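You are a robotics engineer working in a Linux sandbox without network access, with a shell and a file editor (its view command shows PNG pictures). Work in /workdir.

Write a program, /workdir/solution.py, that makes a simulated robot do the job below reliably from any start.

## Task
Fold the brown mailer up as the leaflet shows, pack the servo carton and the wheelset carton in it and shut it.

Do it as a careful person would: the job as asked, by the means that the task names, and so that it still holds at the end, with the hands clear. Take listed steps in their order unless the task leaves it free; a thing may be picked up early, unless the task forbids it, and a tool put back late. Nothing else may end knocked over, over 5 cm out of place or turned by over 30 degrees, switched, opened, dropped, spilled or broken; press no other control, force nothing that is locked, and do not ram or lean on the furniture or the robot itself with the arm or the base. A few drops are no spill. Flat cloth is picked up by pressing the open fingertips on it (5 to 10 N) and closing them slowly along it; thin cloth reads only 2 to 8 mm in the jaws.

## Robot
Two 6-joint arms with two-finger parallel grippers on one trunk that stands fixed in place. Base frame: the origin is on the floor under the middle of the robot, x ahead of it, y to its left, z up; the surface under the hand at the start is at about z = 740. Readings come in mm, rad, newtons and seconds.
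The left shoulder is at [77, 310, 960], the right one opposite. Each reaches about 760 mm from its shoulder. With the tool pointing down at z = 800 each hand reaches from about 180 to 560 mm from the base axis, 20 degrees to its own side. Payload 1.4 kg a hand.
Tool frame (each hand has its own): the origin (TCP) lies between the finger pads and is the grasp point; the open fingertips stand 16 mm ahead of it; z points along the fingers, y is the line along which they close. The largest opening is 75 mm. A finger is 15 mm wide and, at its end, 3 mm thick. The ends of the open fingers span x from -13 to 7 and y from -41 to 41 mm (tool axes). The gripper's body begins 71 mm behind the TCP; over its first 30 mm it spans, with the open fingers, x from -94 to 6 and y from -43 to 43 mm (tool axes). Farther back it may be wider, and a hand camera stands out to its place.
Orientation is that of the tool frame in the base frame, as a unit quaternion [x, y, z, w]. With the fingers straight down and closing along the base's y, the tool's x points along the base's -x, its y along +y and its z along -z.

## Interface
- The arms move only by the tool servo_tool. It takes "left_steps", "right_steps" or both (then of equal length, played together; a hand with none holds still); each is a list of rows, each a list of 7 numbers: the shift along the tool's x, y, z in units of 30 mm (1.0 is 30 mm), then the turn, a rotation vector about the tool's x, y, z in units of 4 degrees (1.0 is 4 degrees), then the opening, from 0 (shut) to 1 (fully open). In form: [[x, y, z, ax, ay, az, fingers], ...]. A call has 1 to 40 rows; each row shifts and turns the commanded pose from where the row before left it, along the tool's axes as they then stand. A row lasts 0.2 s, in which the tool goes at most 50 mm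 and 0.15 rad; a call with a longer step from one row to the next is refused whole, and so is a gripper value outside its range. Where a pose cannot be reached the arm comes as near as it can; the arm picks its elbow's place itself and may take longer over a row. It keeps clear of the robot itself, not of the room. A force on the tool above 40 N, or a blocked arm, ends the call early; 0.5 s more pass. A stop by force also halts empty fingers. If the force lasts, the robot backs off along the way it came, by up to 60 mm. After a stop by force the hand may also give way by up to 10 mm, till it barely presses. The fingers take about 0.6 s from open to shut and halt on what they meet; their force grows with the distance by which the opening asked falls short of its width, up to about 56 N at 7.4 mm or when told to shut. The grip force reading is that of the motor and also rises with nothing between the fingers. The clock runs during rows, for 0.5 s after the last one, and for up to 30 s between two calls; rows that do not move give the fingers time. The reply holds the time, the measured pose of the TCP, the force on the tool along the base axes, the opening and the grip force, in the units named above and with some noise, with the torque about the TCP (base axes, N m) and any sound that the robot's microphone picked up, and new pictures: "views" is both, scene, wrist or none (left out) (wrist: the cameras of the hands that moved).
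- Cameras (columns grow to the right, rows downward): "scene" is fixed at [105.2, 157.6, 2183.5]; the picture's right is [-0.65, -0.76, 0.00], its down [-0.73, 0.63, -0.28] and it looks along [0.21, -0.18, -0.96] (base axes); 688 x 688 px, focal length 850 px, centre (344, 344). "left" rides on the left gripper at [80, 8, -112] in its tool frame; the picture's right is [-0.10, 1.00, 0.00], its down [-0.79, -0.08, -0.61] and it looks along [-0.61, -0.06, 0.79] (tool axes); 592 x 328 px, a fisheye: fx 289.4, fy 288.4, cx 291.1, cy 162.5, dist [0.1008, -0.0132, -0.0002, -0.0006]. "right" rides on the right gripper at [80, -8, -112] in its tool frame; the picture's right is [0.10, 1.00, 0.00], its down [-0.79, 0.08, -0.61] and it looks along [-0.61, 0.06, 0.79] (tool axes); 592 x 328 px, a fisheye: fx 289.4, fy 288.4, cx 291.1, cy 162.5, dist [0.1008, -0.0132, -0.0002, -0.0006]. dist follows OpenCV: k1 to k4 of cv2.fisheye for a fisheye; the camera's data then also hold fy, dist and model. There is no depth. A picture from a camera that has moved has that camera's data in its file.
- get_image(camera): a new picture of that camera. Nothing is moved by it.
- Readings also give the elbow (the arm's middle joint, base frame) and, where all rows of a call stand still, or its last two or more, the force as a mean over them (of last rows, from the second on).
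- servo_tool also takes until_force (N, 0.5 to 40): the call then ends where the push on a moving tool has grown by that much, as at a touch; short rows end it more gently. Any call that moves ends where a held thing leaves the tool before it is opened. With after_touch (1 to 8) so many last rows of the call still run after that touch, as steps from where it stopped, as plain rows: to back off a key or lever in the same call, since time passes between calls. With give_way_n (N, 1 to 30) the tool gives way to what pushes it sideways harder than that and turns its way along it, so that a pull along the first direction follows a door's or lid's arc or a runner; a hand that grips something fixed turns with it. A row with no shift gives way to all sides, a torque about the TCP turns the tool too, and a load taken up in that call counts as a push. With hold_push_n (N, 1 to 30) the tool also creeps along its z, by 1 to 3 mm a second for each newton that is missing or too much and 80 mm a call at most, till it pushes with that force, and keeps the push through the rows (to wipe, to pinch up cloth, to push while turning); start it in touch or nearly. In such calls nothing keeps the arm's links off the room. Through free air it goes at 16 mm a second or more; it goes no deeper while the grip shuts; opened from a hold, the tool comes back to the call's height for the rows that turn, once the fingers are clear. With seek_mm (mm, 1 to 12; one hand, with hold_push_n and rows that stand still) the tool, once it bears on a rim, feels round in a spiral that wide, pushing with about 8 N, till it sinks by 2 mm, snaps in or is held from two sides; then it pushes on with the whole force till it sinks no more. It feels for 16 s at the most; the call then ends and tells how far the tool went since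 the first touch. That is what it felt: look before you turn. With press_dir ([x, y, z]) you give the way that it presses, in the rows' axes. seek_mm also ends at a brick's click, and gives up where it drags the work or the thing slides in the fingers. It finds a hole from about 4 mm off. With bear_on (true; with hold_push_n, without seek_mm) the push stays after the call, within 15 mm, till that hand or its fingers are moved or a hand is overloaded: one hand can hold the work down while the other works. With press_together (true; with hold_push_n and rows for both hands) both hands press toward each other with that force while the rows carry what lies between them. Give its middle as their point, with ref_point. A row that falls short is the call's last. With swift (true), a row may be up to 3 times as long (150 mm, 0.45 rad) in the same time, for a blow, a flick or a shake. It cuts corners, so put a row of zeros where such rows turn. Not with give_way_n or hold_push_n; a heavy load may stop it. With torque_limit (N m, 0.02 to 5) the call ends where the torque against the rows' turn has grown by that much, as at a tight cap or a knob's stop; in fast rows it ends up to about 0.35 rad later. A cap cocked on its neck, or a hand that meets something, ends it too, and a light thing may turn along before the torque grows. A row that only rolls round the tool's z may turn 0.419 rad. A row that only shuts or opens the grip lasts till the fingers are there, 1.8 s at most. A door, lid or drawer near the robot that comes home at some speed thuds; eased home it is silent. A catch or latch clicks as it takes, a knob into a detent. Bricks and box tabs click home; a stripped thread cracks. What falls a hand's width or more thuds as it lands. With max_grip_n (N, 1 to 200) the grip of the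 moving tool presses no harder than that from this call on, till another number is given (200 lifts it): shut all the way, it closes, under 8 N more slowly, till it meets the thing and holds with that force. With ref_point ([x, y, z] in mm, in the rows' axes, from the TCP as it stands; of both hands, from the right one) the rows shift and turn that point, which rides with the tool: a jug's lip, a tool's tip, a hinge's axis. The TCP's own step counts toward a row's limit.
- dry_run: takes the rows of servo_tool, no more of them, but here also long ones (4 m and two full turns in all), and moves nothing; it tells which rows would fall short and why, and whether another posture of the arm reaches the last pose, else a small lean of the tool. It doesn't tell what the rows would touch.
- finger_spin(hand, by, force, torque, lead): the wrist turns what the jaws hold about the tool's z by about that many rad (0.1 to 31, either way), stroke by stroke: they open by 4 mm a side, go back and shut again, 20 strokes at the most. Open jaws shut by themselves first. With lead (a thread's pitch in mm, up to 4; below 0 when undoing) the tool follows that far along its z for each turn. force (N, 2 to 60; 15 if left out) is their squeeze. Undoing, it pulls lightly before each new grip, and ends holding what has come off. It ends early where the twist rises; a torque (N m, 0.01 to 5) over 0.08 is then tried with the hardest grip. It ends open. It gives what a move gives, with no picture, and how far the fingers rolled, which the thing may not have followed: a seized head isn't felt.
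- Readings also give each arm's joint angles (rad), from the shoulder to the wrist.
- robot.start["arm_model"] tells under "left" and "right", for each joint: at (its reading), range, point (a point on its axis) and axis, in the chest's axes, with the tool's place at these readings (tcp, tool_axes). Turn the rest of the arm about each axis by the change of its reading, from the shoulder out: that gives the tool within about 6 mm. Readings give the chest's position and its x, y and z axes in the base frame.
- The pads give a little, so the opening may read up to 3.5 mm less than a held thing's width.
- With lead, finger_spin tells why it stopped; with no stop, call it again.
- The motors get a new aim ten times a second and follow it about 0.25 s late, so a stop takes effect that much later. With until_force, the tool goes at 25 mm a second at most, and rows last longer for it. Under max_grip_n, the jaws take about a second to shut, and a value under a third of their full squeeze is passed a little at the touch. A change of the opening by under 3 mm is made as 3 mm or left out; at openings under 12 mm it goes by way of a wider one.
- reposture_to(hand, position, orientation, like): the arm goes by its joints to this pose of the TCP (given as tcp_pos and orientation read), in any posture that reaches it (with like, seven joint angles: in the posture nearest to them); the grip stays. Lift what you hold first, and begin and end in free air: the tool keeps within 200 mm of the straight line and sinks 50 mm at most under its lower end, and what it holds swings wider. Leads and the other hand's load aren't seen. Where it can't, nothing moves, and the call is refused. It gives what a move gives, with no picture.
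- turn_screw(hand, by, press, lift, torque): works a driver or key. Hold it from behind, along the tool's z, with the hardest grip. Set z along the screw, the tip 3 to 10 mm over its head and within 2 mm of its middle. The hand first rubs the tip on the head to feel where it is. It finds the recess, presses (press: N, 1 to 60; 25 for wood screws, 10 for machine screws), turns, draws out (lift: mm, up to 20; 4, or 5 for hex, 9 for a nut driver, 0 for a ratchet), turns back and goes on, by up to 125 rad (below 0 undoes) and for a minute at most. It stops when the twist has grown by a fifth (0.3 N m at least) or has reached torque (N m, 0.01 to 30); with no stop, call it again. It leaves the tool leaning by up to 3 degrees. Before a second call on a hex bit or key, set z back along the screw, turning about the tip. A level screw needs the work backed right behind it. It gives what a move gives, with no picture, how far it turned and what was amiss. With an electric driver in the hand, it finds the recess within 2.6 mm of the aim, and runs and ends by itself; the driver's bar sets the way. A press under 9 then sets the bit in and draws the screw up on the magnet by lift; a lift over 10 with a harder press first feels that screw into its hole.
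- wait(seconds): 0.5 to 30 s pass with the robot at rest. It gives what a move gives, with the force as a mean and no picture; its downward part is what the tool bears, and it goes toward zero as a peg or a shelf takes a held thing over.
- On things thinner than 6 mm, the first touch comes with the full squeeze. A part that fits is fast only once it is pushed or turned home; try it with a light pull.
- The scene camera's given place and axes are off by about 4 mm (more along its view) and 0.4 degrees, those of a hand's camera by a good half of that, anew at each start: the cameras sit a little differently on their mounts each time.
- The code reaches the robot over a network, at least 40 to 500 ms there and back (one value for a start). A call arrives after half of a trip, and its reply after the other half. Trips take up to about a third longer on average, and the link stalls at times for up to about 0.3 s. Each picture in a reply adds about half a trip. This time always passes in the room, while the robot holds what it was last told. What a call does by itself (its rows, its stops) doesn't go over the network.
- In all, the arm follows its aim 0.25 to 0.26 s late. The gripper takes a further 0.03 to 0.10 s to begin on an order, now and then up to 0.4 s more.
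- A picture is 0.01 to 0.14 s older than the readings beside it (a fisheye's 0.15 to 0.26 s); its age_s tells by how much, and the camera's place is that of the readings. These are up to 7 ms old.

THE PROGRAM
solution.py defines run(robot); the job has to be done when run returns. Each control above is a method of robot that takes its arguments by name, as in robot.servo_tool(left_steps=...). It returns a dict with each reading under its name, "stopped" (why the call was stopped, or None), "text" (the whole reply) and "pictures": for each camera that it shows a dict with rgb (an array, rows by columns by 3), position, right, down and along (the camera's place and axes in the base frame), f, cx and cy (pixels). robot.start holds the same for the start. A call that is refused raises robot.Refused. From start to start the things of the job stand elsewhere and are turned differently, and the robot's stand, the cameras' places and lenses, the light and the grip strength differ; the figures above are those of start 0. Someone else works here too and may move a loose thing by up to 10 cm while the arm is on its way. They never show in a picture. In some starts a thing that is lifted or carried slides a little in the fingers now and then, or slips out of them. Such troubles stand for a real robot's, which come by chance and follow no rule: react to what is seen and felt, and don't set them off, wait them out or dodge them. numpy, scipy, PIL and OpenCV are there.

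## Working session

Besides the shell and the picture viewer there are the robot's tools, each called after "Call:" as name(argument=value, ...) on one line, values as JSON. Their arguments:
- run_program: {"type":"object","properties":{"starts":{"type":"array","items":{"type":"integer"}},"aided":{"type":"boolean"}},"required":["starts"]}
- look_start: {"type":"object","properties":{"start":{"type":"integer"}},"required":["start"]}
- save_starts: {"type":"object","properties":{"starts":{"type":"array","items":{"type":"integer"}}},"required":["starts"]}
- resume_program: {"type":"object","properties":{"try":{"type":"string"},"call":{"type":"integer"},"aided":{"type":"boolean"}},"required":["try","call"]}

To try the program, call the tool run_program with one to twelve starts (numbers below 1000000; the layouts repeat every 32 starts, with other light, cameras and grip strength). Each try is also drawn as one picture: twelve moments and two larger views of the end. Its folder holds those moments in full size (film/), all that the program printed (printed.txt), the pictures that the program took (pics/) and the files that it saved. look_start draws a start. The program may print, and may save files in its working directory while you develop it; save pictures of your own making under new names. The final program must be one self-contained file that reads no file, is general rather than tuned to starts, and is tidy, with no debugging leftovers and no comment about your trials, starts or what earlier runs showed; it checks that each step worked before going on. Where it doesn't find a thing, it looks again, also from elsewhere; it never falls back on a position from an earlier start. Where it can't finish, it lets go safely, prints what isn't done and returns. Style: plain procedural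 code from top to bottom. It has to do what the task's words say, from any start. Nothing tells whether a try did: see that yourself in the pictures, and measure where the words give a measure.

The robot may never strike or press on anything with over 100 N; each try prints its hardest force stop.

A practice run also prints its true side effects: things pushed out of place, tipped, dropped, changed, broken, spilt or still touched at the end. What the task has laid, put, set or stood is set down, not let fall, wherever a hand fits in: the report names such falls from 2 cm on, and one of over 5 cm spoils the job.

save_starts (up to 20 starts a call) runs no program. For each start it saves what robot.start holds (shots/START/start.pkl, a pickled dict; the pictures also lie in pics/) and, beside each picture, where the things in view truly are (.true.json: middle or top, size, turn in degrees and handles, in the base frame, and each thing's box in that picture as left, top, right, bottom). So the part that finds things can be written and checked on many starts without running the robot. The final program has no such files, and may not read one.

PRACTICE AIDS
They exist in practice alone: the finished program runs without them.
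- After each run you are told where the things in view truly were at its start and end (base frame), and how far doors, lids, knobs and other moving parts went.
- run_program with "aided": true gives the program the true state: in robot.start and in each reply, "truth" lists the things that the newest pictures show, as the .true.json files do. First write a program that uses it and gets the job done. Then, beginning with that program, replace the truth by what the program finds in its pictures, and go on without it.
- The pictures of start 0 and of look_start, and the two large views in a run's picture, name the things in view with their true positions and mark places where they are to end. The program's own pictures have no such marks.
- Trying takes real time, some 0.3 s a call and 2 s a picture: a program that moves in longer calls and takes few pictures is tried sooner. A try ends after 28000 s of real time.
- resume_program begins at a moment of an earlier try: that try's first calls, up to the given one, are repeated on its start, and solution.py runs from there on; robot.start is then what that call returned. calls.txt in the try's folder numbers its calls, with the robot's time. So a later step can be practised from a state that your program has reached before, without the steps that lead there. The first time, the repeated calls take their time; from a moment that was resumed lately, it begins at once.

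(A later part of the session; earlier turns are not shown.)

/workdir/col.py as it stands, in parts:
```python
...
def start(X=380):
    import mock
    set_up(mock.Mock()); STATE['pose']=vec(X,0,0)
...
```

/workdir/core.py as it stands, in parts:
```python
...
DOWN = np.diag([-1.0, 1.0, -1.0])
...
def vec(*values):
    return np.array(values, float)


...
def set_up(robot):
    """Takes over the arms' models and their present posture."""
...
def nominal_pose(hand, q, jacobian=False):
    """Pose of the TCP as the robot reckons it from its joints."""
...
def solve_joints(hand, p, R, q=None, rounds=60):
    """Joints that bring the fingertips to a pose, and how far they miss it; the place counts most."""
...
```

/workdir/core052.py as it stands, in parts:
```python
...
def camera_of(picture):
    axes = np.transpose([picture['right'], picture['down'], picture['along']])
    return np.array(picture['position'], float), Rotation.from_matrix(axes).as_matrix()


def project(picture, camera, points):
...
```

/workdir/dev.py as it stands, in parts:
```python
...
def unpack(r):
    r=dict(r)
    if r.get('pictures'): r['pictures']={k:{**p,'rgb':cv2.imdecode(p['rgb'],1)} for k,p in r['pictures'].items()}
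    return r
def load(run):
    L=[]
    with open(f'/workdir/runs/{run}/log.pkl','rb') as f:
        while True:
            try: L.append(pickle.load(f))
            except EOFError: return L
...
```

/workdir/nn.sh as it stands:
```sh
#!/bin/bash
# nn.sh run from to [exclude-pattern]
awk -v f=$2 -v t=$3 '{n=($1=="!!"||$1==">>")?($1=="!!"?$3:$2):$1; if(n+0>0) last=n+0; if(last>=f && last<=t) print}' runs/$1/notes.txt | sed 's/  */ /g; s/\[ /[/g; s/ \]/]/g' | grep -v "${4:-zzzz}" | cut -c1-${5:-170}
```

View /workdir/v/a.png

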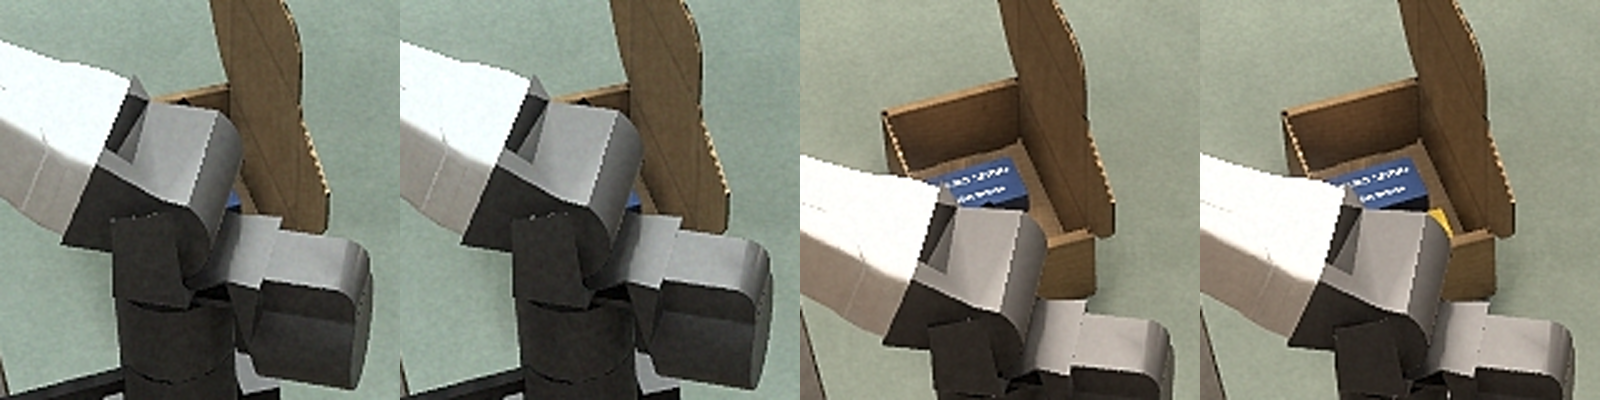

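View /workdir/v/b.png

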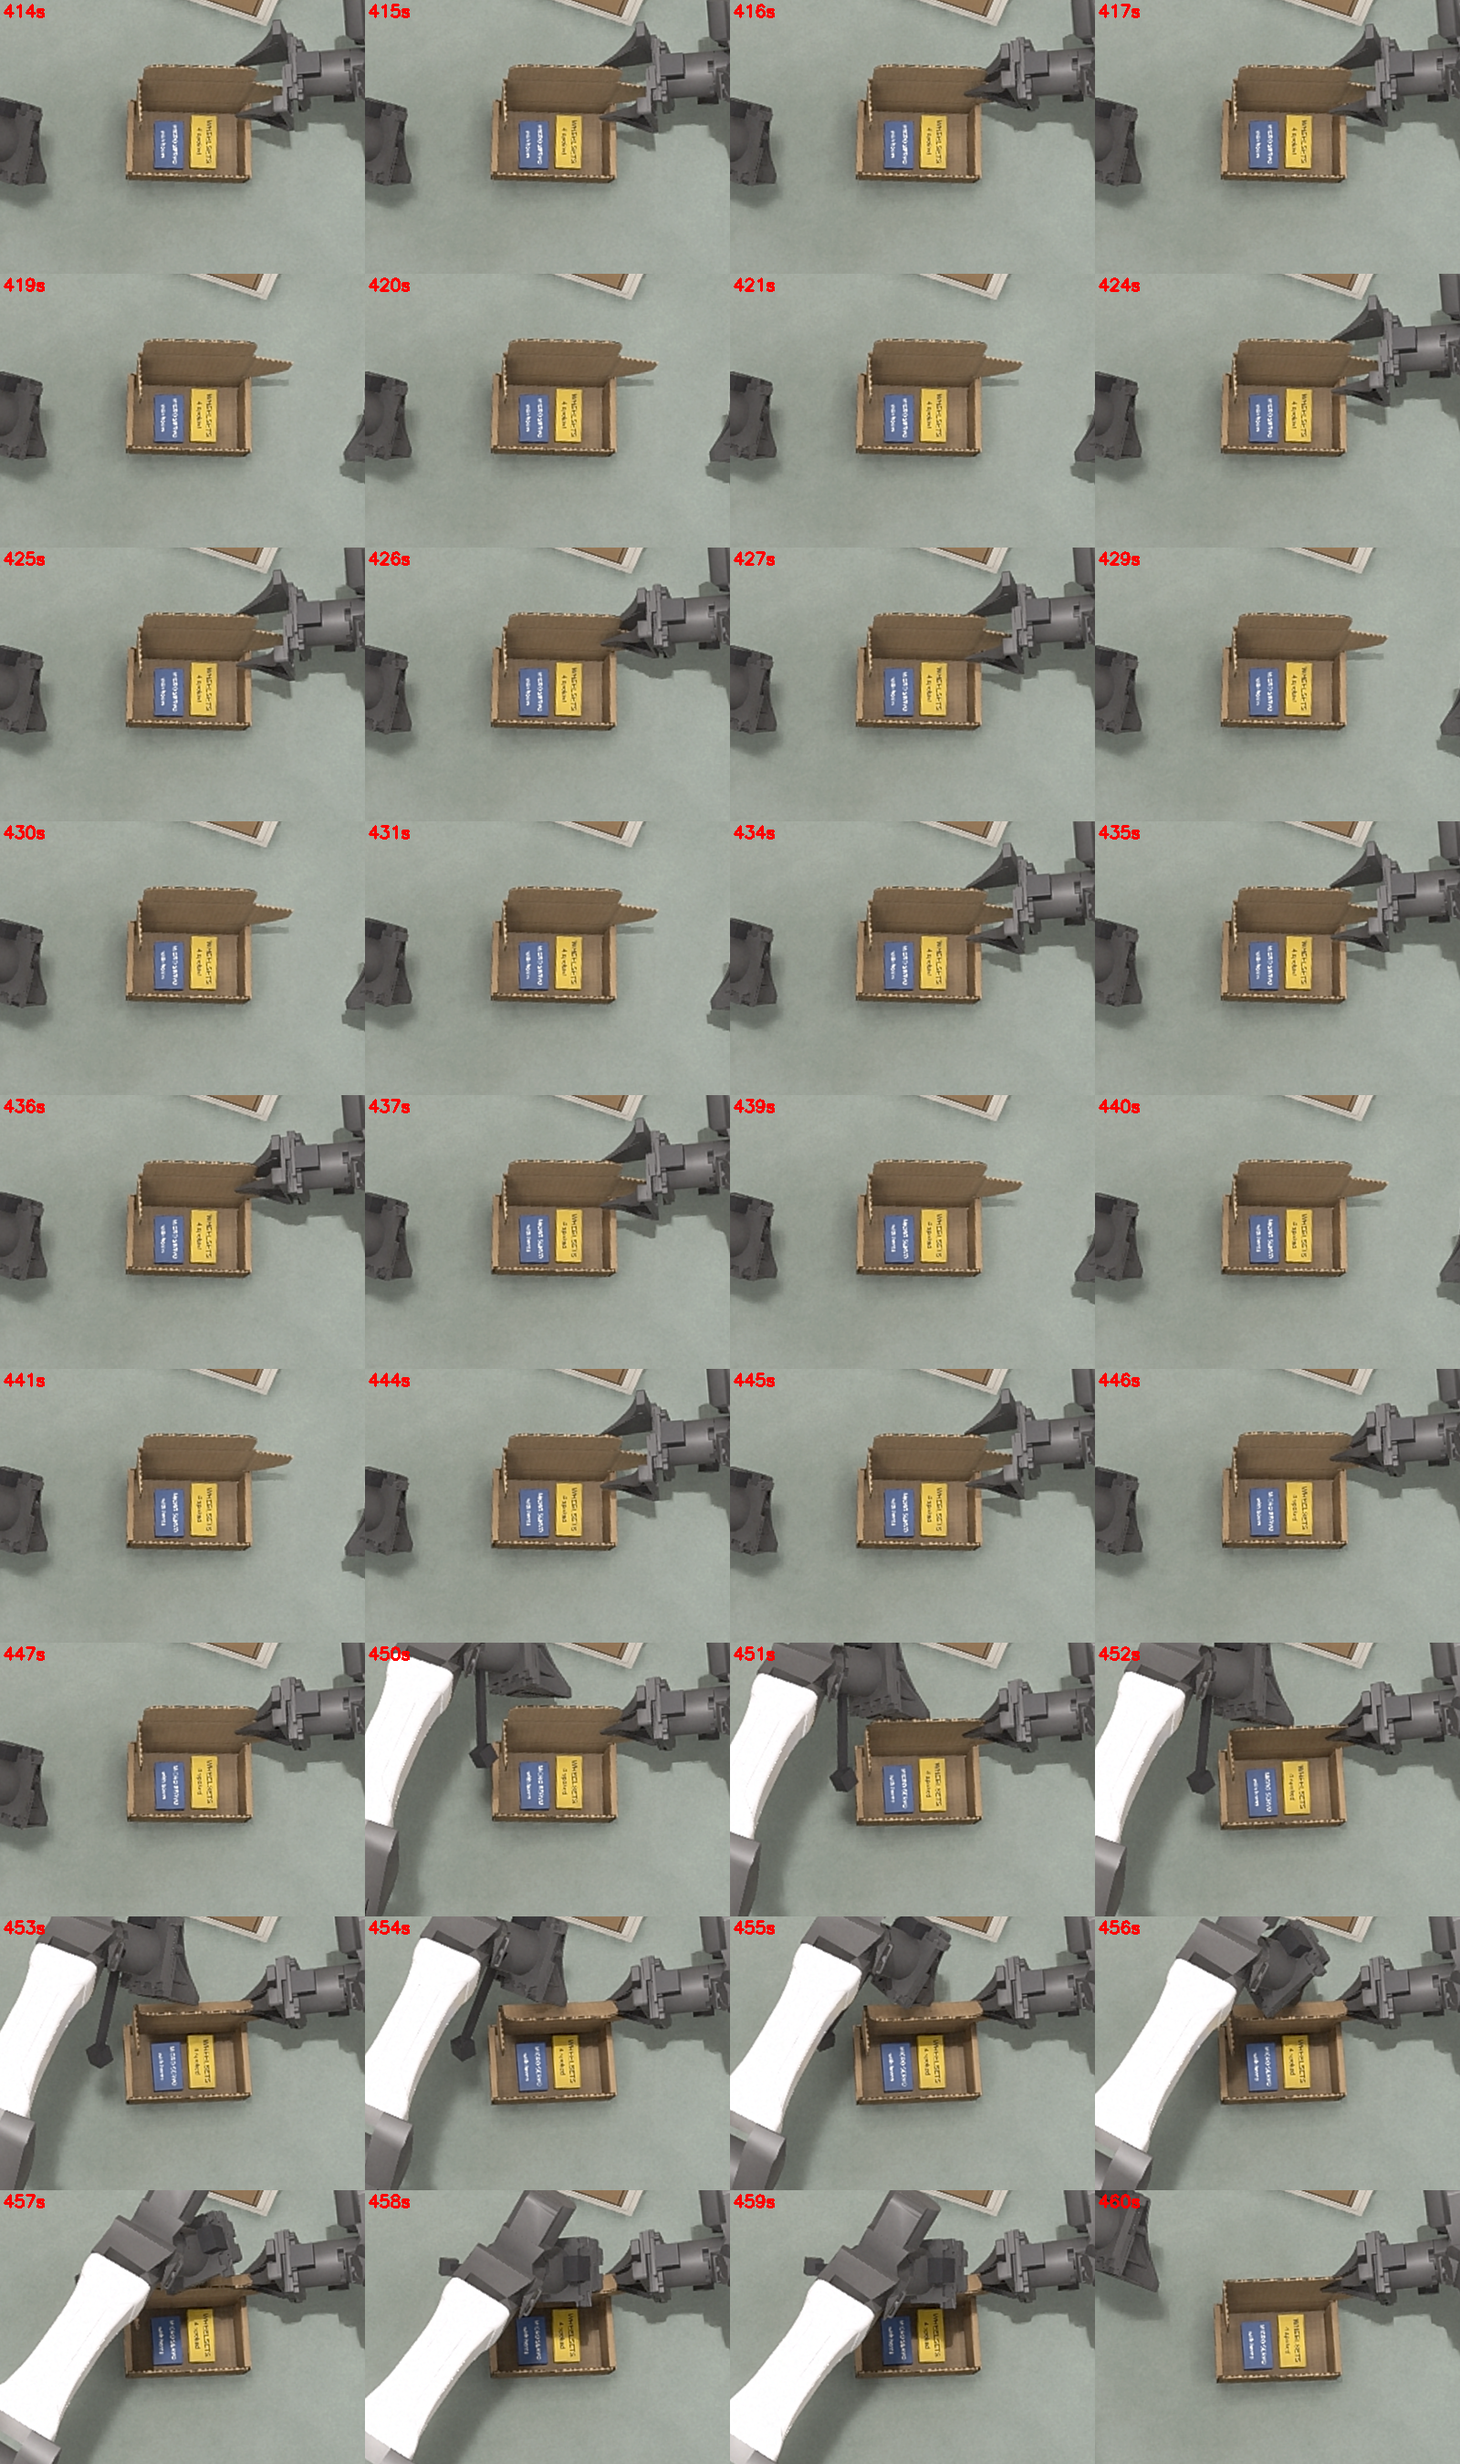

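```bash
cd /workdir && python3 - <<'E'
import dev,numpy as np,pickle
L=dev.load('056_start29')
for n in (415,416,417,425,426,435,436,445,446,447):
    r=L[n][2]; print(n,L[n][0],len(L[n][1].get('right_steps',[])),r['t'],r['right_width'],r['right_grip_force'],r['right_contact_force'],r.get('stopped'))
for n in range(447,460):
    r=L[n][2]; print(n,[k for k in L[n][1] if 'steps' in k],r['t'],r['left_tcp_pos'],r['left_contact_force'],np.round(np.degrees(r['left_joint angles']))[[0,1,3,4,5,6]])
for s in range(32):
    st=pickle.load(open(f'shots/{s}/start.pkl','rb')); p=st['pictures']['scene']; print(s,np.round(p['position']).astype(int).tolist(),round(p['f']),end='; ')
E
for r in 056_start2 056_start11 056_start13; do n=$(grep -m1 "clamped" runs/$r/notes.txt | cut -d' ' -f1); ./nn.sh $r $n $((n+21)) "~" 110 | head -12; done
```

```text
415 servo_tool 2 848.4 71.0 0.1 [5.5, -0.7, -0.9] None
416 servo_tool 7 850.8 8.0 0.2 [-6.0, 0.7, 1.8] None
417 servo_tool 3 853.2 59.5 0.0 [1.4, -0.1, 1.0] None
425 servo_tool 2 869.7 71.0 0.0 [-1.0, -0.7, 2.3] None
426 servo_tool 7 872.0 11.5 0.1 [-7.4, 0.8, 0.8] None
435 servo_tool 2 891.1 71.0 0.0 [-6.2, 0.2, 0.8] None
436 servo_tool 7 893.4 8.6 0.0 [-6.9, 1.0, 1.2] None
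445 servo_tool 2 912.5 71.0 0.1 [-1.5, 0.4, -4.2] None
446 servo_tool 7 915.0 2.6 8.9 [-5.3, 0.2, 1.1] None
447 servo_tool 3 916.6 2.2 57.6 [-2.3, 0.4, 6.2] None
447 ['right_steps'] 916.6 [355.7, 202.5, 883.8] [4.2, 1.1, -0.2] [  3.  13. 117.  40.  58. -11.]
448 ['left_steps'] 918.8 [509.6, 156.3, 956.1] [-7.6, -1.4, -0.5] [ 1. 43. 65. 58. 37.  8.]
449 ['left_steps'] 921.0 [502.3, -1.1, 965.2] [-9.2, 2.1, -0.9] [19. 44. 66. 37. 41. 35.]
450 ['left_steps'] 922.2 [509.7, -3.8, 970.0] [-9.7, 2.5, -0.1] [19. 44. 65. 35. 43. 37.]
451 ['left_steps'] 924.1 [482.1, 0.6, 955.9] [10.2, -1.9, 0.3] [20. 39. 76. 31. 45. 35.]
452 ['left_steps'] 925.6 [472.5, 1.9, 955.5] [1.1, 2.1, 0.6] [21. 39. 74. 36. 45. 27.]
453 ['left_steps'] 927.2 [466.4, 0.7, 952.2] [0.7, 2.3, 2.3] [22. 40. 72. 40. 45. 18.]
454 ['left_steps'] 929.0 [468.1, -4.2, 945.4] [0.8, 3.0, 3.2] [24. 43. 64. 47. 49.  6.]
455 ['left_steps'] 930.7 [469.4, -6.9, 946.6] [5.7, 2.6, 4.5] [27. 42. 62. 50. 55. -8.]
456 ['left_steps'] 932.7 [469.4, -8.7, 947.6] [7.2, -0.2, 10.5] [ 29.  38.  66.  47.  58. -22.]
457 ['left_steps'] 934.7 [475.3, -9.6, 938.5] [7.5, -2.3, 7.9] [ 31.  34.  74.  39.  64. -37.]
458 ['left_steps'] 936.6 [475.0, -9.1, 937.6] [6.5, -3.0, 7.9] [ 32.  29.  85.  30.  65. -53.]
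459 ['left_steps'] 943.8 [473.4, -8.6, 937.2] [8.5, -3.5, 4.4] [ 32.  28.  86.  29.  65. -53.]
0 [105, 158, 2184] 850; 1 [267, -194, 1784] 538; 2 [308, -26, 1821] 495; 3 [343, -23, 1789] 643; 4 [156, -134, 1835] 668; 5 [82, -92, 1738] 700; 6 [400, -511, 1802] 672; 7 [360, 218, 1759] 620; 8 [184, -652, 1462] 740; 9 [282, -209, 1814] 595; 10 [277, -257, 1756] 793; 11 [388, -348, 1802] 696; 12 [239, -228, 1806] 828; 13 [389, 248, 1774] 586; 14 [266, -151, 1911] 480; 15 [331, -425, 1761] 682; 16 [330, 167, 1819] 590; 17 [386, -71, 1852] 538; 18 [154, -1241, 1926] 945; 19 [8, -285, 2106] 915; 20 [248, -15, 1891] 488; 21 [172, -1199, 2080] 945; 22 [3, -60, 2126] 945; 23 [114, 80, 1838] 519; 24 [-33, -122, 2065] 912; 25 [285, -290, 1898] 748; 26 [328, -728, 1469] 681; 27 [193, -102, 1780] 787; 28 [338, -275, 1727] 624; 29 [228, 97, 1868] 552; 30 [341, -296, 1832] 585; 31 [63, -150, 2126] 945; 481 902 clamped 2.8 r [57. 56. 117.2] f [0.3 0.8 0.5]
487 912 15 polar -10 34 short [10.6 11.7 2.5] lead [0. 8.2 1.8] give [1.1 3.2 0.4]
488 913 31 polar 18 31 short [12.9 5.3 1.7] lead [0. 11.9 2.9] give [2.7 4.4 -0.1]
489 914 46 polar 51 36 short [7.6 -5. -0.8] lead [0. 8.4 2.4] give [3.7 3.7 0.1]
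490 916 62 polar 74 46 short [-0.9 -12.9 -3.3] lead [0. -0.6 0.1] give [4.4 2.6 0.2]
491 917 77 polar 78 46 short [-1.3 -4.6 -2.5] lead [0. -3.8 -1.7] give [4.8 2.1 0.2]
492 919 93 polar 89 47 short [-2.9 -2.8 -0.2] lead [0. -5.7 -1.8] give [4.2 0.3 -0.]
493 920 108 polar 101 48 short [-4.3 -0.1 1.1] lead [0. -5.8 -1.] give [3.4 -0.6 -0.2]
494 922 124 polar 113 49 short [-6.4 2.3 2.4] lead [0. -4.2 0.7] give [2.1 -1.2 -0.6]
495 929 flap polar 115 47 l [10. -2.1 151.2] f [1.4 1. -0.]
502 look [417.9 -0.9 -0.1] err [5.9 4.1 -0.1] wrong 0 [6] l=0 rlw=0 | FW=89.7 LBE=89.5 LIW=91.2 LLW=97.0 LOW=8
404 872 clamped 2.5 r [57.4 56.9 116.8] f [0. 0.3 0.7]
409 882 15 polar -4 30 short [13.1 7.5 3.5] lead [0. 5.2 2.4] give [1.2 3.3 0.4]
410 884 31 polar 10 35 short [10.8 11.1 3.3] lead [0. 13. 4.7] give [3.4 4.6 0.9]
411 885 46 polar 22 27 short [21.2 10. 0.7] lead [0. 16. 5.2] give [5.4 5. 0.5]
412 887 62 polar 24 19 short [31.4 9.6 -0.6] lead [0. 16. 4.8] give [6.5 3.7 0.7]
413 889 77 polar 26 7 short [42.7 1.3 -2.8] lead [0. 16. 2.8] give [7.4 1.5 0.8]
414 891 93 polar 53 5 short [43.6 -3.3 -3.5] lead [0. 13.7 0.3] give [7.4 -0.5 0.7]
415 893 108 polar 57 6 short [43.6 -3.2 -4.5] lead [0. 11.5 -2.8] give [7.2 -1.7 0.7]
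416 895 124 polar 145 4 short [42.4 -10.8 -3.4] lead [0. 3.9 -5.2] give [6.1 -3.4 0.4]
417 902 flap polar 139 4 l [50.3 -8. 167.9] f [-3.4 2.3 -2.1]
424 look [410.8 3.6 -0.2] err [-0.2 5.6 0.8] wrong 0 [-960] l=1 rlw=0 tf=18 | FW=89.5 LBE=89.5 LIW=98.0 LLW=93
500 924 clamped 2.8 r [53.7 56.6 117.] f [-0.9 1.2 0.]
506 933 15 polar -11 33 short [11.8 11.9 3.4] lead [0. 8.3 2.4] give [1.1 3.1 -0.5]
507 934 31 polar 13 30 short [13.4 7.5 3.3] lead [0. 13.6 4.7] give [2.2 4. -0.2]
508 936 46 polar 40 29 short [14.5 0.6 2.4] lead [0. 14. 6.4] give [3.2 3.4 -0.]
509 937 62 polar 79 45 short [0.6 -16.7 -4.5] lead [0. 2.4 3.2] give [3.7 2.2 0.]
510 939 77 polar 79 45 short [-1.5 -5.8 -4.7] lead [0. -1.7 -0.1] give [3.6 1.6 -0.1]
511 941 93 polar 91 47 short [-3.3 -4. -1.8] lead [0. -4.5 -1.3] give [3.3 0.3 -0.3]
512 942 108 polar 101 48 short [-5.1 -0.5 -0.5] lead [0. -4.8 -1.6] give [2.6 -0.5 -0.5]
513 944 124 polar 113 49 short [-6.4 2. 1.5] lead [0. -3.4 -0.6] give [1.7 -1.1 -0.7]
514 951 flap polar 116 47 l [11.3 -2. 150.3] f [1.3 1.3 0.5]
521 look [426.2 -6.4 -1.6] err [-3.8 -4.4 -0.6] wrong 0 [543] l=0 rlw=2 | FW=90.6 LBE=89.7 LIW=96.6 LLW=93.9 L
```

```bash
cd /workdir && for r in 056_start13 056_start2 056_start11; do echo == $r; n=$(grep -m1 "pinned" runs/$r/notes.txt | cut -d' ' -f1); grep "flap polar\|look" runs/$r/notes.txt | tail -1 >/dev/null; ./nn.sh $r $((n-6)) 999 "zzz" 130 | sed 's/ lead .*\] \[/ [/; s/ f \[.*//; s/| .*\(lid=[-0-9.]*\).*/| \1/' | head -64; done
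```

```text
== 056_start13
580 ~ LIW=88 LWT=92
580 1065 pinned l [-3.4 85.1 62.9]
581 look [420.5 -0.7 0.2] err [-4.5 -3.7 0.2] wrong 2 [] l=-2 | BW=89.3 FW=89.3 LBE=89.8 LIW=88.0 LLW=93.9 LOW=90.3 LWT=92.4 RIW=1
584 ~ L=13 BW=91
584 1070 lid 15 [425. 3. 0.] pin [-3.8 84.8 61.8] r [36.2 -13.6 151.4]
585 ~ L=28
585 1072 lid 35 [425. 3. 0.] pin [-3.6 85.2 61.8] r [10.6 -14.4 141.9]
586 ~ L=47
586 1074 lid 55 [425. 3. 0.] pin [-3.3 85.2 62.] r [-8.9 -15.2 126.7]
588 ~ L=22
589 look [420. -0.7 -0.7] err [-5. -3.7 -0.7] wrong 0 [] l=24 | lid=2
591 1082 astride r [-21. -4.2 172.8]
592 ~ L=36 TF=94
592 1084 fork 25 88 w 56/57 short [4.3 5.2 7.2] [425. 3. 0.] r [-26.8 -0.2 142.5]
593 ~ L=41 TF=114
593 1086 fork 33 108 w 44/45 short [7.5 4.8 2.4] [425. 3. 0.] r [-33.7 -0.4 126.7]
594 ~ RLW=91 TF=131 BW=90
594 1088 fork 42 120 w 37/38 short [-0.7 5.3 -1.9] [425. 3. 0.] r [-27.3 0.1 115.1]
595 ~ L=39 TF=138
595 1090 fork 47 123 w 36/36 short [-7. 3.4 -5.1] [425. 3. 0.] r [-23.1 -1.8 109.9]
596 ~ L=48 TF=139
596 1091 fork 56 123 w 36/36 short [-7.5 2.9 -5.1] [425. 3. 0.] r [-27.5 -2.4 95.9]
597 ~ L=53 TF=138
597 1093 fork 65 118 w 40/39 short [-8.8 0.7 -7.1] [425. 3. 0.] r [-32.2 -4.8 82.8]
598 ~ L=65 TF=130 BW=91
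598 1094 fork 69 102 w 42/43 short [-5.8 -0.9 -1.7] [425. 3. 0.] r [-43.5 -6.5 76.4]
599 ~ L=71 TF=111
599 1097 down 75 r [-4.7 -3.1 91.3]
600 ~ L=68 TF=109
600 1098 down 83 r [-3.9 -2.6 92.3]
601 ~ L=65 TF=107 BW=90
601 1100 down 90 r [-0.8 -2.7 94.6]
602 ~ L=72 TF=116 BW=86
602 1108 pressed r [-30. -2.7 95.2]
603 ~ L=43 TF=82 BW=90
603 1111 shut r [-38.1 -3.5 135.3]
607 look [418.8 -2.7 -0.9] err [-6.2 -5.7 -0.9] wrong 4 [-3115, -2946, -2376] l=54 | LBE=90.0 LIW=88.3 LLW=93.9 LOW=89.6 LWT=91.1 
609 look [404.3 -2. 1.9] err [-20.7 -5. 1.9] wrong 842 [167, -72, 63] l=44 | BW=90.5 FW=89.4 LIW=88.3 LLW=93.9 LOW=89.6 LWT=91.1 l
611 look [418.4 -3.3 -0.1] err [-6.6 -6.3 -0.1] wrong 0 [] l=55 | LIW=88.3 LLW=93.9 LOW=89.6 LWT=91.1 RBE=89.5 RIW=100.3 RLW=91.2 
618 1147 pinned l [-4.5 86.9 62.6]
619 look [418.6 -3.3 -1.1] err [-6.4 -6.3 -1.1] wrong 0 [] l=52 | lid=42.9
622 1152 astride r [-61.9 -3.8 127.1]
623 ~ L=62 TF=90
623 1154 fork 52 88 w 57/57 short [8.6 7. 9.9] [425. 3. 0.] r [-61.1 2.3 95.6]
624 ~ L=60 TF=100 FW=91
!! stopped 624 stopped in row 4 (right hand): the held thing left the tool; the commanded pose is now the measured one
626 1159 fork 47 108 w 44/45 short [13.1 9.2 7.3] [425. 2. 0.] r [-51.8 4.6 101.5]
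627 ~ L=54 TF=116 BW=89 LWT=91
!! stopped 627 stopped in row 4 (right hand): the held thing left the tool; the commanded pose is now the measured one
629 ~ TF=129
629 1164 fork 42 120 w 37/38 short [-0.5 10.6 0.6] [428. 2. 1.] r [-27.8 5.7 113.]
630 ~ L=52 TF=135
630 1166 fork 47 123 w 35/36 short [-6.1 11.9 1.1] [428. 2. 1.] r [-23.5 6.9 104.5]
631 ~ L=59
631 1167 fork 56 123 w 35/36 short [-6.6 10.9 -0.] [428. 2. 1.] r [-28. 6. 91.9]
632 ~ L=63 TF=132 BW=90
632 1168 fork 65 118 w 38/39 short [-7.7 9.9 -4.1] [428. 2. 1.] r [-32.9 4.9 81.1]
633 ~ TF=126
633 1170 fork 69 102 w 41/43 short [-8.2 7. -6.6] [428. 2. 1.] r [-40.9 1.8 81.9]
634 ~ L=80 TF=98
634 1173 down 75 r [-6.4 4.7 83.6]
635 ~ L=90 TF=90 FW=89 LWT=92
635 1174 down 83 r [-6.3 4.2 74.5]
636 ~ L=92 TF=88
== 056_start2
541 1009 pinned l [-4.8 84.4 62.8]
542 look [421.8 -7.8 -0.2] err [6.8 3.2 0.8] wrong 0 [] l=-1 | BW=89.3 FW=89.9 LBE=90.0 LIW=91.1 LLW=96.8 LOW=90.4 LWT=89.2 RIW=99
545 ~ BW=91 L=15
545 1014 lid 15 [415. -12. -1.] pin [-4.9 84.3 62.9] r [34. -15.4 149.8]
546 ~ L=28
546 1016 lid 35 [415. -12. -1.] pin [-5.2 84.3 62.2] r [12. -15.3 142.9]
547 ~ L=50
547 1018 lid 55 [415. -12. -1.] pin [-5.2 84.3 62.2] r [-13.5 -15.6 122.6]
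549 ~ L=24
550 look [420.2 -7.8 -0.3] err [5.2 4.2 0.7] wrong 0 [] l=24 | lid=24
554 1028 astride r [-18.4 -4.7 176.3]
555 ~ L=31 TF=85
555 1030 fork 25 88 w 57/57 short [-0. -1.8 5.1] [415. -12. -1.] r [-22.4 -6.9 144.4]
556 ~ L=38 TF=99
556 1032 fork 33 108 w 44/45 short [5.2 3.7 2.9] [415. -12. -1.] r [-31.3 -1.4 125.8]
557 ~ L=44 TF=110
557 1034 fork 42 120 w 38/38 short [3.4 4.1 -0.2] [415. -12. -1.] r [-31.8 -0.9 113.1]
558 ~ L=48 TF=114
558 1036 fork 47 123 w 38/36 short [3. 4. 0.7] [415. -12. -1.] r [-34.1 -0.9 104.2]
559 ~ L=53 TF=121 LLW=92
559 1038 fork 56 123 w 36/36 short [-2. 3.9 -1.9] [415. -12. -1.] r [-33.5 -0.9 93.1]
560 ~ L=59 TF=124
560 1040 fork 65 118 w 37/39 short [-4.4 3.8 -3.2] [415. -12. -1.] r [-35.7 -1.1 80.3]
561 ~ L=62 TF=114
561 1042 fork 69 102 w 42/43 short [-4.1 0.4 -3.] [415. -12. -1.] r [-45.3 -4.7 78.5]
562 ~ L=70 TF=104
562 1044 down 75 r [-4.6 -5.7 88.]
563 ~ L=79 TF=99
563 1046 down 83 r [-6. -4.9 77.3]
564 ~ L=86 TF=94
564 1047 down 90 r [-7.3 -5.5 71.3]
565 ~ L=91 TF=88
565 1055 pressed r [-33.9 -3.2 64.1]
566 ~ LIW=90
566 1058 shut r [-43. -5.9 137.1]
570 look [420.2 -8.6 -0.3] err [5.2 3.4 0.7] wrong 0 [113, 2, 45] | LBE=89.8 LIW=90.4 LLW=92.2 LOW=89.6 LWT=89.0 RBE=89.5 RIW=99.9
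572 look [419.9 -13.2 0.] err [4.9 -1.2 1.] wrong 529 [25, 237, 17732] | lid=9
== 056_start11
493 ~ LWT=91 LIW=89
493 1064 pinned l [-2.9 82.5 63.8]
494 ~ LWT=93 LIW=88
494 look [418.8 -3.4 0.] err [0.8 7.6 1.] wrong 0 [] l=-1 | BW=89.3 FW=89.9 LBE=89.5 LIW=87.6 LLW=93.6 LOW=89.7 LWT=92.8 RIW=91.7 
497 ~ LWT=95 LIW=86 BW=91 L=15
497 1071 lid 15 [418. -11. -1.] pin [-2.7 80.7 62.7] r [37.6 -11.4 148.3]
498 ~ L=27
498 1073 lid 35 [418. -11. -1.] pin [-2.4 81.2 62.9] r [16. -10.9 141.5]
499 ~ L=48
499 1075 lid 55 [418. -11. -1.] pin [-2.4 81.2 62.9] r [-9.3 -11.2 123.6]
501 ~ L=23
502 look [418. -3.6 0.] err [0. 7.4 1.] wrong 0 [] l=25 | lid=23.0
506 1087 astride r [-19.2 -5.1 173.9]
507 ~ L=27 TF=94
507 1090 fork 25 88 w 57/57 short [-3.1 -1.4 7.9] [418. -10. -1.] r [-20.4 -6.3 140.7]
508 ~ L=33 TF=99
508 1092 fork 33 108 w 45/45 short [-2.1 5.2 -0.2] [418. -10. -1.] r [-24.6 0.2 128.]
509 ~ L=39 TF=109
509 1094 fork 42 120 w 37/38 short [-0.7 5.4 -2.5] [418. -10. -1.] r [-27.2 0.3 115.]
510 ~ L=43 TF=114
510 1096 fork 47 123 w 36/36 short [-1.5 5.4 -2.4] [418. -10. -1.] r [-28.7 0.2 107.]
511 ~ L=52 TF=116
511 1098 fork 56 123 w 36/36 short [-0.1 5.8 -0.9] [418. -10. -1.] r [-35. 0.7 91.9]
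512 ~ L=61
512 1100 fork 65 118 w 37/39 short [-0.5 6. 0.3] [418. -10. -1.] r [-39.8 0.9 76.5]
513 ~ L=64 TF=106
513 1103 fork 69 102 w 41/43 short [-2.8 4.1 -0.5] [418. -10. -1.] r [-46.3 -0.9 76.]
514 1106 down 75 r [2.1 -3.8 89.8]
515 ~ LLW=96 L=75 TF=102
515 1107 down 83 r [-2.6 -3.9 78.]
516 ~ LLW=102 L=82 TF=97
516 1109 down 90 r [-3.3 -3.5 70.4]
517 ~ LLW=94 L=91 TF=88 FW=89
517 1117 pressed r [-27.7 -2. 60.5]
518 1121 shut r [-36.4 -1.3 135.5]
522 look [417.1 -4.7 0.1] err [-0.9 5.3 1.1] wrong 0 [110, 2034, 93] | LBE=89.5 LIW=85.3 LLW=93.8 LOW=89.6 LWT=95.0 RBE=89.5 RIW=9
524 look [422.8 -7.8 -0.1] err [4.8 2.2 0.9] wrong 138 [18, 238, 771] | lid=91
```

```bash
cd /workdir && ./nn.sh 056_start13 636 999 "zzz" 200; ./nn.sh 056_start13 500 578 "polar.*short\|~\|pinched" 230 | sed 's/LBE=[0-9.]* //; s/[RL][OI]W=[0-9.]* //g; s/RBE=[0-9.]* //; s/[RL]FE=[0-9.]* //g'; python3 sheet.py 056_start13 596 645 slr 5 598,600,602,607,633,635,637,638,642,644
```

```text
636 ~ L=92 TF=88
636 1176 down 90 r [-6.9 4. 71.8] f [-0.8 -1.9 -2.9]
637 1183 pressed r [-27.5 2.4 70.6] f [0. -1.6 -9.1]
638 ~ L=82 TF=97
638 1186 shut r [-36.8 -1.6 135.4] f [-0.9 0.2 1.5]
639 ~ LWT=91
642 look [423.6 -2.7 0.6] err [-4.4 -4.7 -0.4] wrong 0 [108, 1191, 42] | LIW=88.5 LLW=93.9 LOW=89.6 LWT=90.9 RBE=89.5 RIW=100.4 RLW=91.2 ROW=89.7 RWT=78.9
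644 look [411.1 -5.1 0.8] err [-16.9 -7.1 -0.2] wrong 100 [-46, 119, 50284] | BW=90.7 FW=89.3 LLW=93.9 LOW=89.6 LWT=90.9 lid=81.5 RBE=89.5 RIW=100.4 RLW=91.2 ROW=89.7 RWT=78.9 TF=97.0
500 924 clamped 2.8 r [53.7 56.6 117.] f [-0.9 1.2 0.]
514 951 flap polar 116 47 l [11.3 -2. 150.3] f [1.3 1.3 0.5]
521 look [426.2 -6.4 -1.6] err [-3.8 -4.4 -0.6] wrong 0 [543] l=0 rlw=2 | FW=90.6 LLW=93.9 LWT=82.7 RWT=79.1 TF=70.0
535 look [422.2 0.2 0.6] err [-3.8 -3.8 -0.4] wrong 0 [] l=0 rlw=1 | BW=89.9 FW=89.6 LLW=93.9 LWT=82.7 RWT=79.1 TF=70.0
548 1008 flap polar 160 33 r [42.6 46.2 106.3] f [-0.2 -0.8 -0.3]
551 look [425.4 0.2 -0.1] err [-0.6 -3.8 -1.1] wrong 1 [-446] l=0 rlw=-1 | BW=89.1 FW=89.4 LLW=93.9 LWT=82.7 RWT=79.1 TF=69.8
563 1035 flap polar 155 38 r [38.1 42.7 108.6] f [1.1 0.3 0.6]
566 look [421. -0.7 -0.5] err [-4. -3.7 -0.5] wrong 7 [391] l=-1 | BW=89.2 FW=89.2 LLW=93.9 LWT=82.7 RLW=96.9 RWT=79.0 TF=67.9
571 look [420.5 -0.7 0.] err [-4.5 -3.7 0.] wrong 3 [] l=-2 | FW=89.2 LLW=93.9 LWT=82.7 RLW=96.9 RWT=79.0 TF=67.9
573 look [420.5 -0.7 0.] err [-4.5 -3.7 0.] wrong 3 [] l=-2 | LLW=93.9 LWT=82.7 RLW=96.9 RWT=79.0
```

View /workdir/v/a.png

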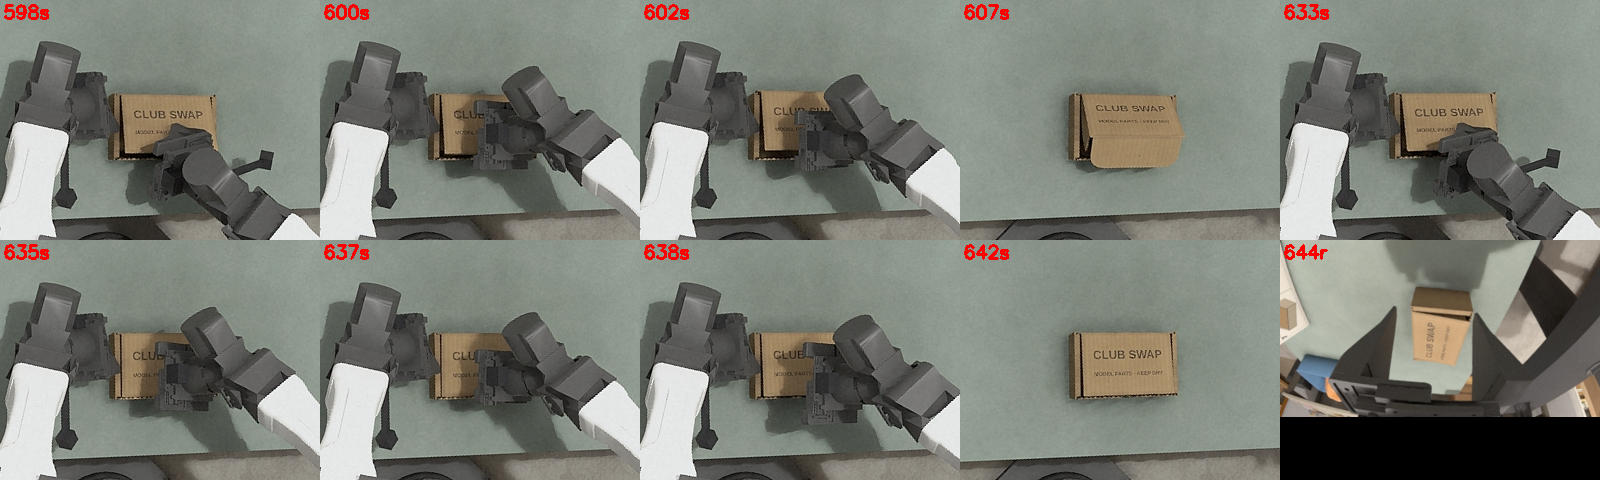

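```bash
cd /workdir && ./nn.sh 056_start13 597 603 "zzz" 220; python3 - <<'E'
import dev,numpy as np,cv2,core
L=dev.load('056_start13')
T=[]
for n in (598,599,600,601,602,634,635,636):
    r=L[n][2]; print(n,r['right_width'],r['right_grip_force'],r['right_contact_force'],r['right_torque'],np.round(np.degrees(r['right_joint angles']))[[0,1,3,4,5,6]])
    if n in (598,599,601,602):
        print('  ',[(x['name'][13:],x.get('centre')) for x in r['truth'] if any(k in x['name'] for k in('tuck','wing','carton'))])
        p=dev.unpack(r)['pictures']['scene']
        c=core.project(p,core.camera_of(p),np.array([410,0,800.])).astype(int)
        T.append(np.uint8(255*(cv2.resize(p['rgb'][c[1]-55:c[1]+55,c[0]-55:c[0]+55,::-1],(400,400),interpolation=cv2.INTER_CUBIC)/255)**.7))
cv2.imwrite('v/a.png',np.hstack(T))
E
```

```text
597 ~ L=53 TF=138
597 1093 fork 65 118 w 40/39 short [-8.8 0.7 -7.1] lead [-8.5 0. -6.6] [425. 3. 0.] r [-32.2 -4.8 82.8] f [0.6 -0.1 -2.6]
598 ~ L=65 TF=130 BW=91
598 1094 fork 69 102 w 42/43 short [-5.8 -0.9 -1.7] lead [-12.5 0. -7.9] [425. 3. 0.] r [-43.5 -6.5 76.4] f [-1.7 -0.6 -4.4]
599 ~ L=71 TF=111
599 1097 down 75 r [-4.7 -3.1 91.3] f [-0.9 -0.4 -2.5]
600 ~ L=68 TF=109
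600 1098 down 83 r [-3.9 -2.6 92.3] f [-0.7 -1.6 -3.8]
601 ~ L=65 TF=107 BW=90
601 1100 down 90 r [-0.8 -2.7 94.6] f [-0.2 -3.2 -6.7]
602 ~ L=72 TF=116 BW=86
602 1108 pressed r [-30. -2.7 95.2] f [2.4 -3.7 -14.3]
603 ~ L=43 TF=82 BW=90
603 1111 shut r [-38.1 -3.5 135.3] f [-0.4 0. 1.2]
598 42.1 4.0 [-1.8, -4.1, 3.8] [-0.01, -0.24, 0.0] [ 48.  21. 123.  -9.  93. -50.]
   [('', [424.0, 28.0, 753.0]), ('on', [436.0, -31.0, 752.0]), ('tuck flap', [390.0, 4.0, 820.0]), ('left lid wing', [420.0, 79.0, 806.0]), ('right lid wing', [420.0, -73.0, 805.0])]
599 50.4 3.4 [-5.8, -3.8, 4.7] [-0.11, -0.24, -0.12] [ 41.  30. 100.  25.  74. -49.]
   [('', [424.0, 28.0, 753.0]), ('on', [436.0, -31.0, 752.0]), ('left lid wing', [421.0, 79.0, 800.0]), ('tuck flap', [380.0, 4.0, 809.0]), ('right lid wing', [420.0, -73.0, 800.0])]
600 51.0 6.1 [-6.8, -5.0, 8.3] [-0.19, -0.45, -0.06] [ 39.  34.  91.  34.  69. -50.]
601 51.5 8.4 [-6.6, -5.5, 11.9] [-0.3, -0.61, -0.11] [ 37.  39.  81.  44.  65. -51.]
   [('', [424.0, 28.0, 753.0]), ('on', [436.0, -31.0, 752.0]), ('left lid wing', [422.0, 79.0, 807.0]), ('tuck flap', [381.0, 4.0, 823.0]), ('right lid wing', [421.0, -73.0, 807.0])]
602 35.6 32.0 [-4.4, -3.6, 17.4] [-0.07, -0.75, 0.12] [ 40.  32.  95.  31.  71. -50.]
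   [('', [424.0, 29.0, 753.0]), ('on', [436.0, -31.0, 752.0]), ('left lid wing', [426.0, 79.0, 804.0]), ('tuck flap', [388.0, 4.0, 816.0]), ('right lid wing', [425.0, -73.0, 804.0])]
634 49.0 0.8 [-5.9, -3.3, 2.5] [-0.03, -0.17, -0.02] [ 40.  30. 101.  24.  75. -49.]
635 52.1 0.7 [-5.1, -2.9, 2.3] [-0.05, -0.11, -0.11] [ 38.  36.  92.  34.  69. -49.]
636 51.9 0.0 [-6.1, -3.2, 4.5] [-0.11, -0.13, -0.09] [ 36.  41.  84.  43.  65. -50.]
```

View /workdir/v/a.png

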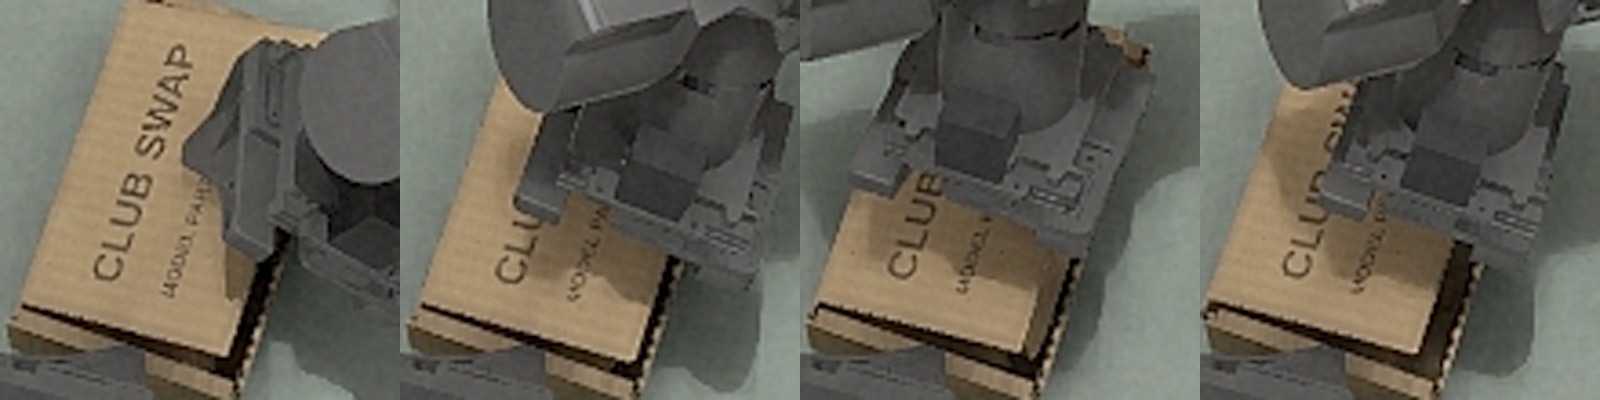

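```bash
cd /workdir && ./nn.sh 056_start13 535 541 "zzz" 120 | sed 's/|.*//'; python3 - <<'E'
import dev,numpy as np,core,steps,pickle
from core import *
L=dev.load('056_start13')
for n in range(535,541):
    r=L[n][2]; print(n,r['right_tcp_pos'],np.round(np.degrees(r['right_joint angles']))[[0,1,3,4,5,6]])
class R: pass
rb=R(); rb.start=pickle.load(open('shots/0/start.pkl','rb')); set_up(rb)
cams=[np.array(pickle.load(open(f'shots/{s}/start.pkl','rb'))['pictures']['scene']['position']) for s in range(32)]
def hidden(hand,p,Rm,pts):
    q,miss=solve_joints(hand,p,Rm); tcp,Rt,ax,P=nominal_pose(hand,q,True)
    chain=[P[1],P[2],P[3],P[4],P[5],tcp-Rt[:,2]*60]
    S=np.vstack([np.linspace(a,b,8) for a,b in zip(chain,chain[1:])])
    out=[]
    for c in cams:
        d=pts-c; d/=np.linalg.norm(d,axis=1)[:,None]
        dist=np.linalg.norm(np.cross((S-c)[:,None],d[None]),axis=2).min(0)
        out.append((dist<58).mean())
    return np.array(out),np.degrees(q).round(),miss
box=np.array([(x,y,z) for x in np.linspace(363,471,5) for y in np.linspace(-88,88,7) for z in (745,805)])
flat=np.array([(x,y,742) for x in np.linspace(220,600,9) for y in np.linspace(-280,280,11)])
for p in ((280,-430),(200,-500),(170,-520),(130,-520),(150,-560)):
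    b,q,m=hidden('right',vec(*p,930),DOWN,box); f,_,_=hidden('right',vec(*p,930),DOWN,flat)
    print(p,q,round(m,1),'box',{s:round(b[s],2) for s in range(32) if b[s]>0},'flat',{s:round(f[s],2) for s in range(32) if f[s]>.04})
E
for r in 2 11 13 18 21 29; do echo == $r $(grep -c "^[0-9]* [0-9]* edge" runs/056_start$r/notes.txt) peels $(grep -c "flap polar" runs/056_start$r/notes.txt) flaps $(grep -c "palm " runs/056_start$r/notes.txt) palms $(grep -c "ear pinched" runs/056_start$r/notes.txt) earpinch $(grep -c "roll " runs/056_start$r/notes.txt) rolls; grep "pinched" runs/056_start$r/notes.txt | awk '{printf "%s ", ($3=="ear")?$5:$4}'; echo; done
```

```text
535 look [422.2 0.2 0.6] err [-3.8 -3.8 -0.4] wrong 0 [] l=0 rlw=1 
540 993 20 polar 32 42 short [-4.4 -13.8 -5.1] lead [-3. -9.6 -3.6] give [0.1 0.4 0.7]
541 994 40 polar 36 42 short [-4.7 -2. -3.2] lead [-6. -11. -5.8] give [0.2 0.3 0.7]
== 2 4 peels 9 flaps 35 palms 1 earpinch 10 rolls
2.8 2.8 2.8 2.0 2.8 2.8 2.8 2.8 
== 11 3 peels 10 flaps 7 palms 0 earpinch 10 rolls
2.5 2.9 2.9 2.9 2.5 2.9 
== 13 3 peels 10 flaps 25 palms 1 earpinch 10 rolls
2.7 2.7 2.7 2.4 2.7 2.7 2.7 2.7 
== 18 3 peels 6 flaps 11 palms 0 earpinch 10 rolls
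2.8 2.8 2.8 2.8 
== 21 3 peels 6 flaps 27 palms 1 earpinch 10 rolls
2.8 2.8 2.8 2.2 2.8 2.8 
== 29 3 peels 8 flaps 10 palms 0 earpinch 10 rolls
2.6 2.9 2.6 2.9 2.6 Traceback (most recent call last):
  File "<stdin>", line 5, in <module>
KeyError: 'right_tcp_pos'
```

```bash
cd /workdir && python3 - <<'E'
import pickle,cv2,numpy as np,core
T=[]
for s in (0,2,4,8,14,18,20,23,26,30):
    p=pickle.load(open(f'shots/{s}/start.pkl','rb'))['pictures']['scene']; im=p['rgb'][...,::-1].copy()
    for y in (-520,520):
        for z,c in ((740,(0,255,0)),(930,(0,0,255))):
            uv=core.project(p,core.camera_of(p),np.array([170,y,z*1.])); cv2.circle(im,tuple(uv.astype(int).tolist()),7,c,-1)
    T.append(cv2.resize(im,(320,320),interpolation=cv2.INTER_AREA))
cv2.imwrite('v/a.png',np.vstack([np.hstack(T[:5]),np.hstack(T[5:])]))
E
```

```text
(no output)
```

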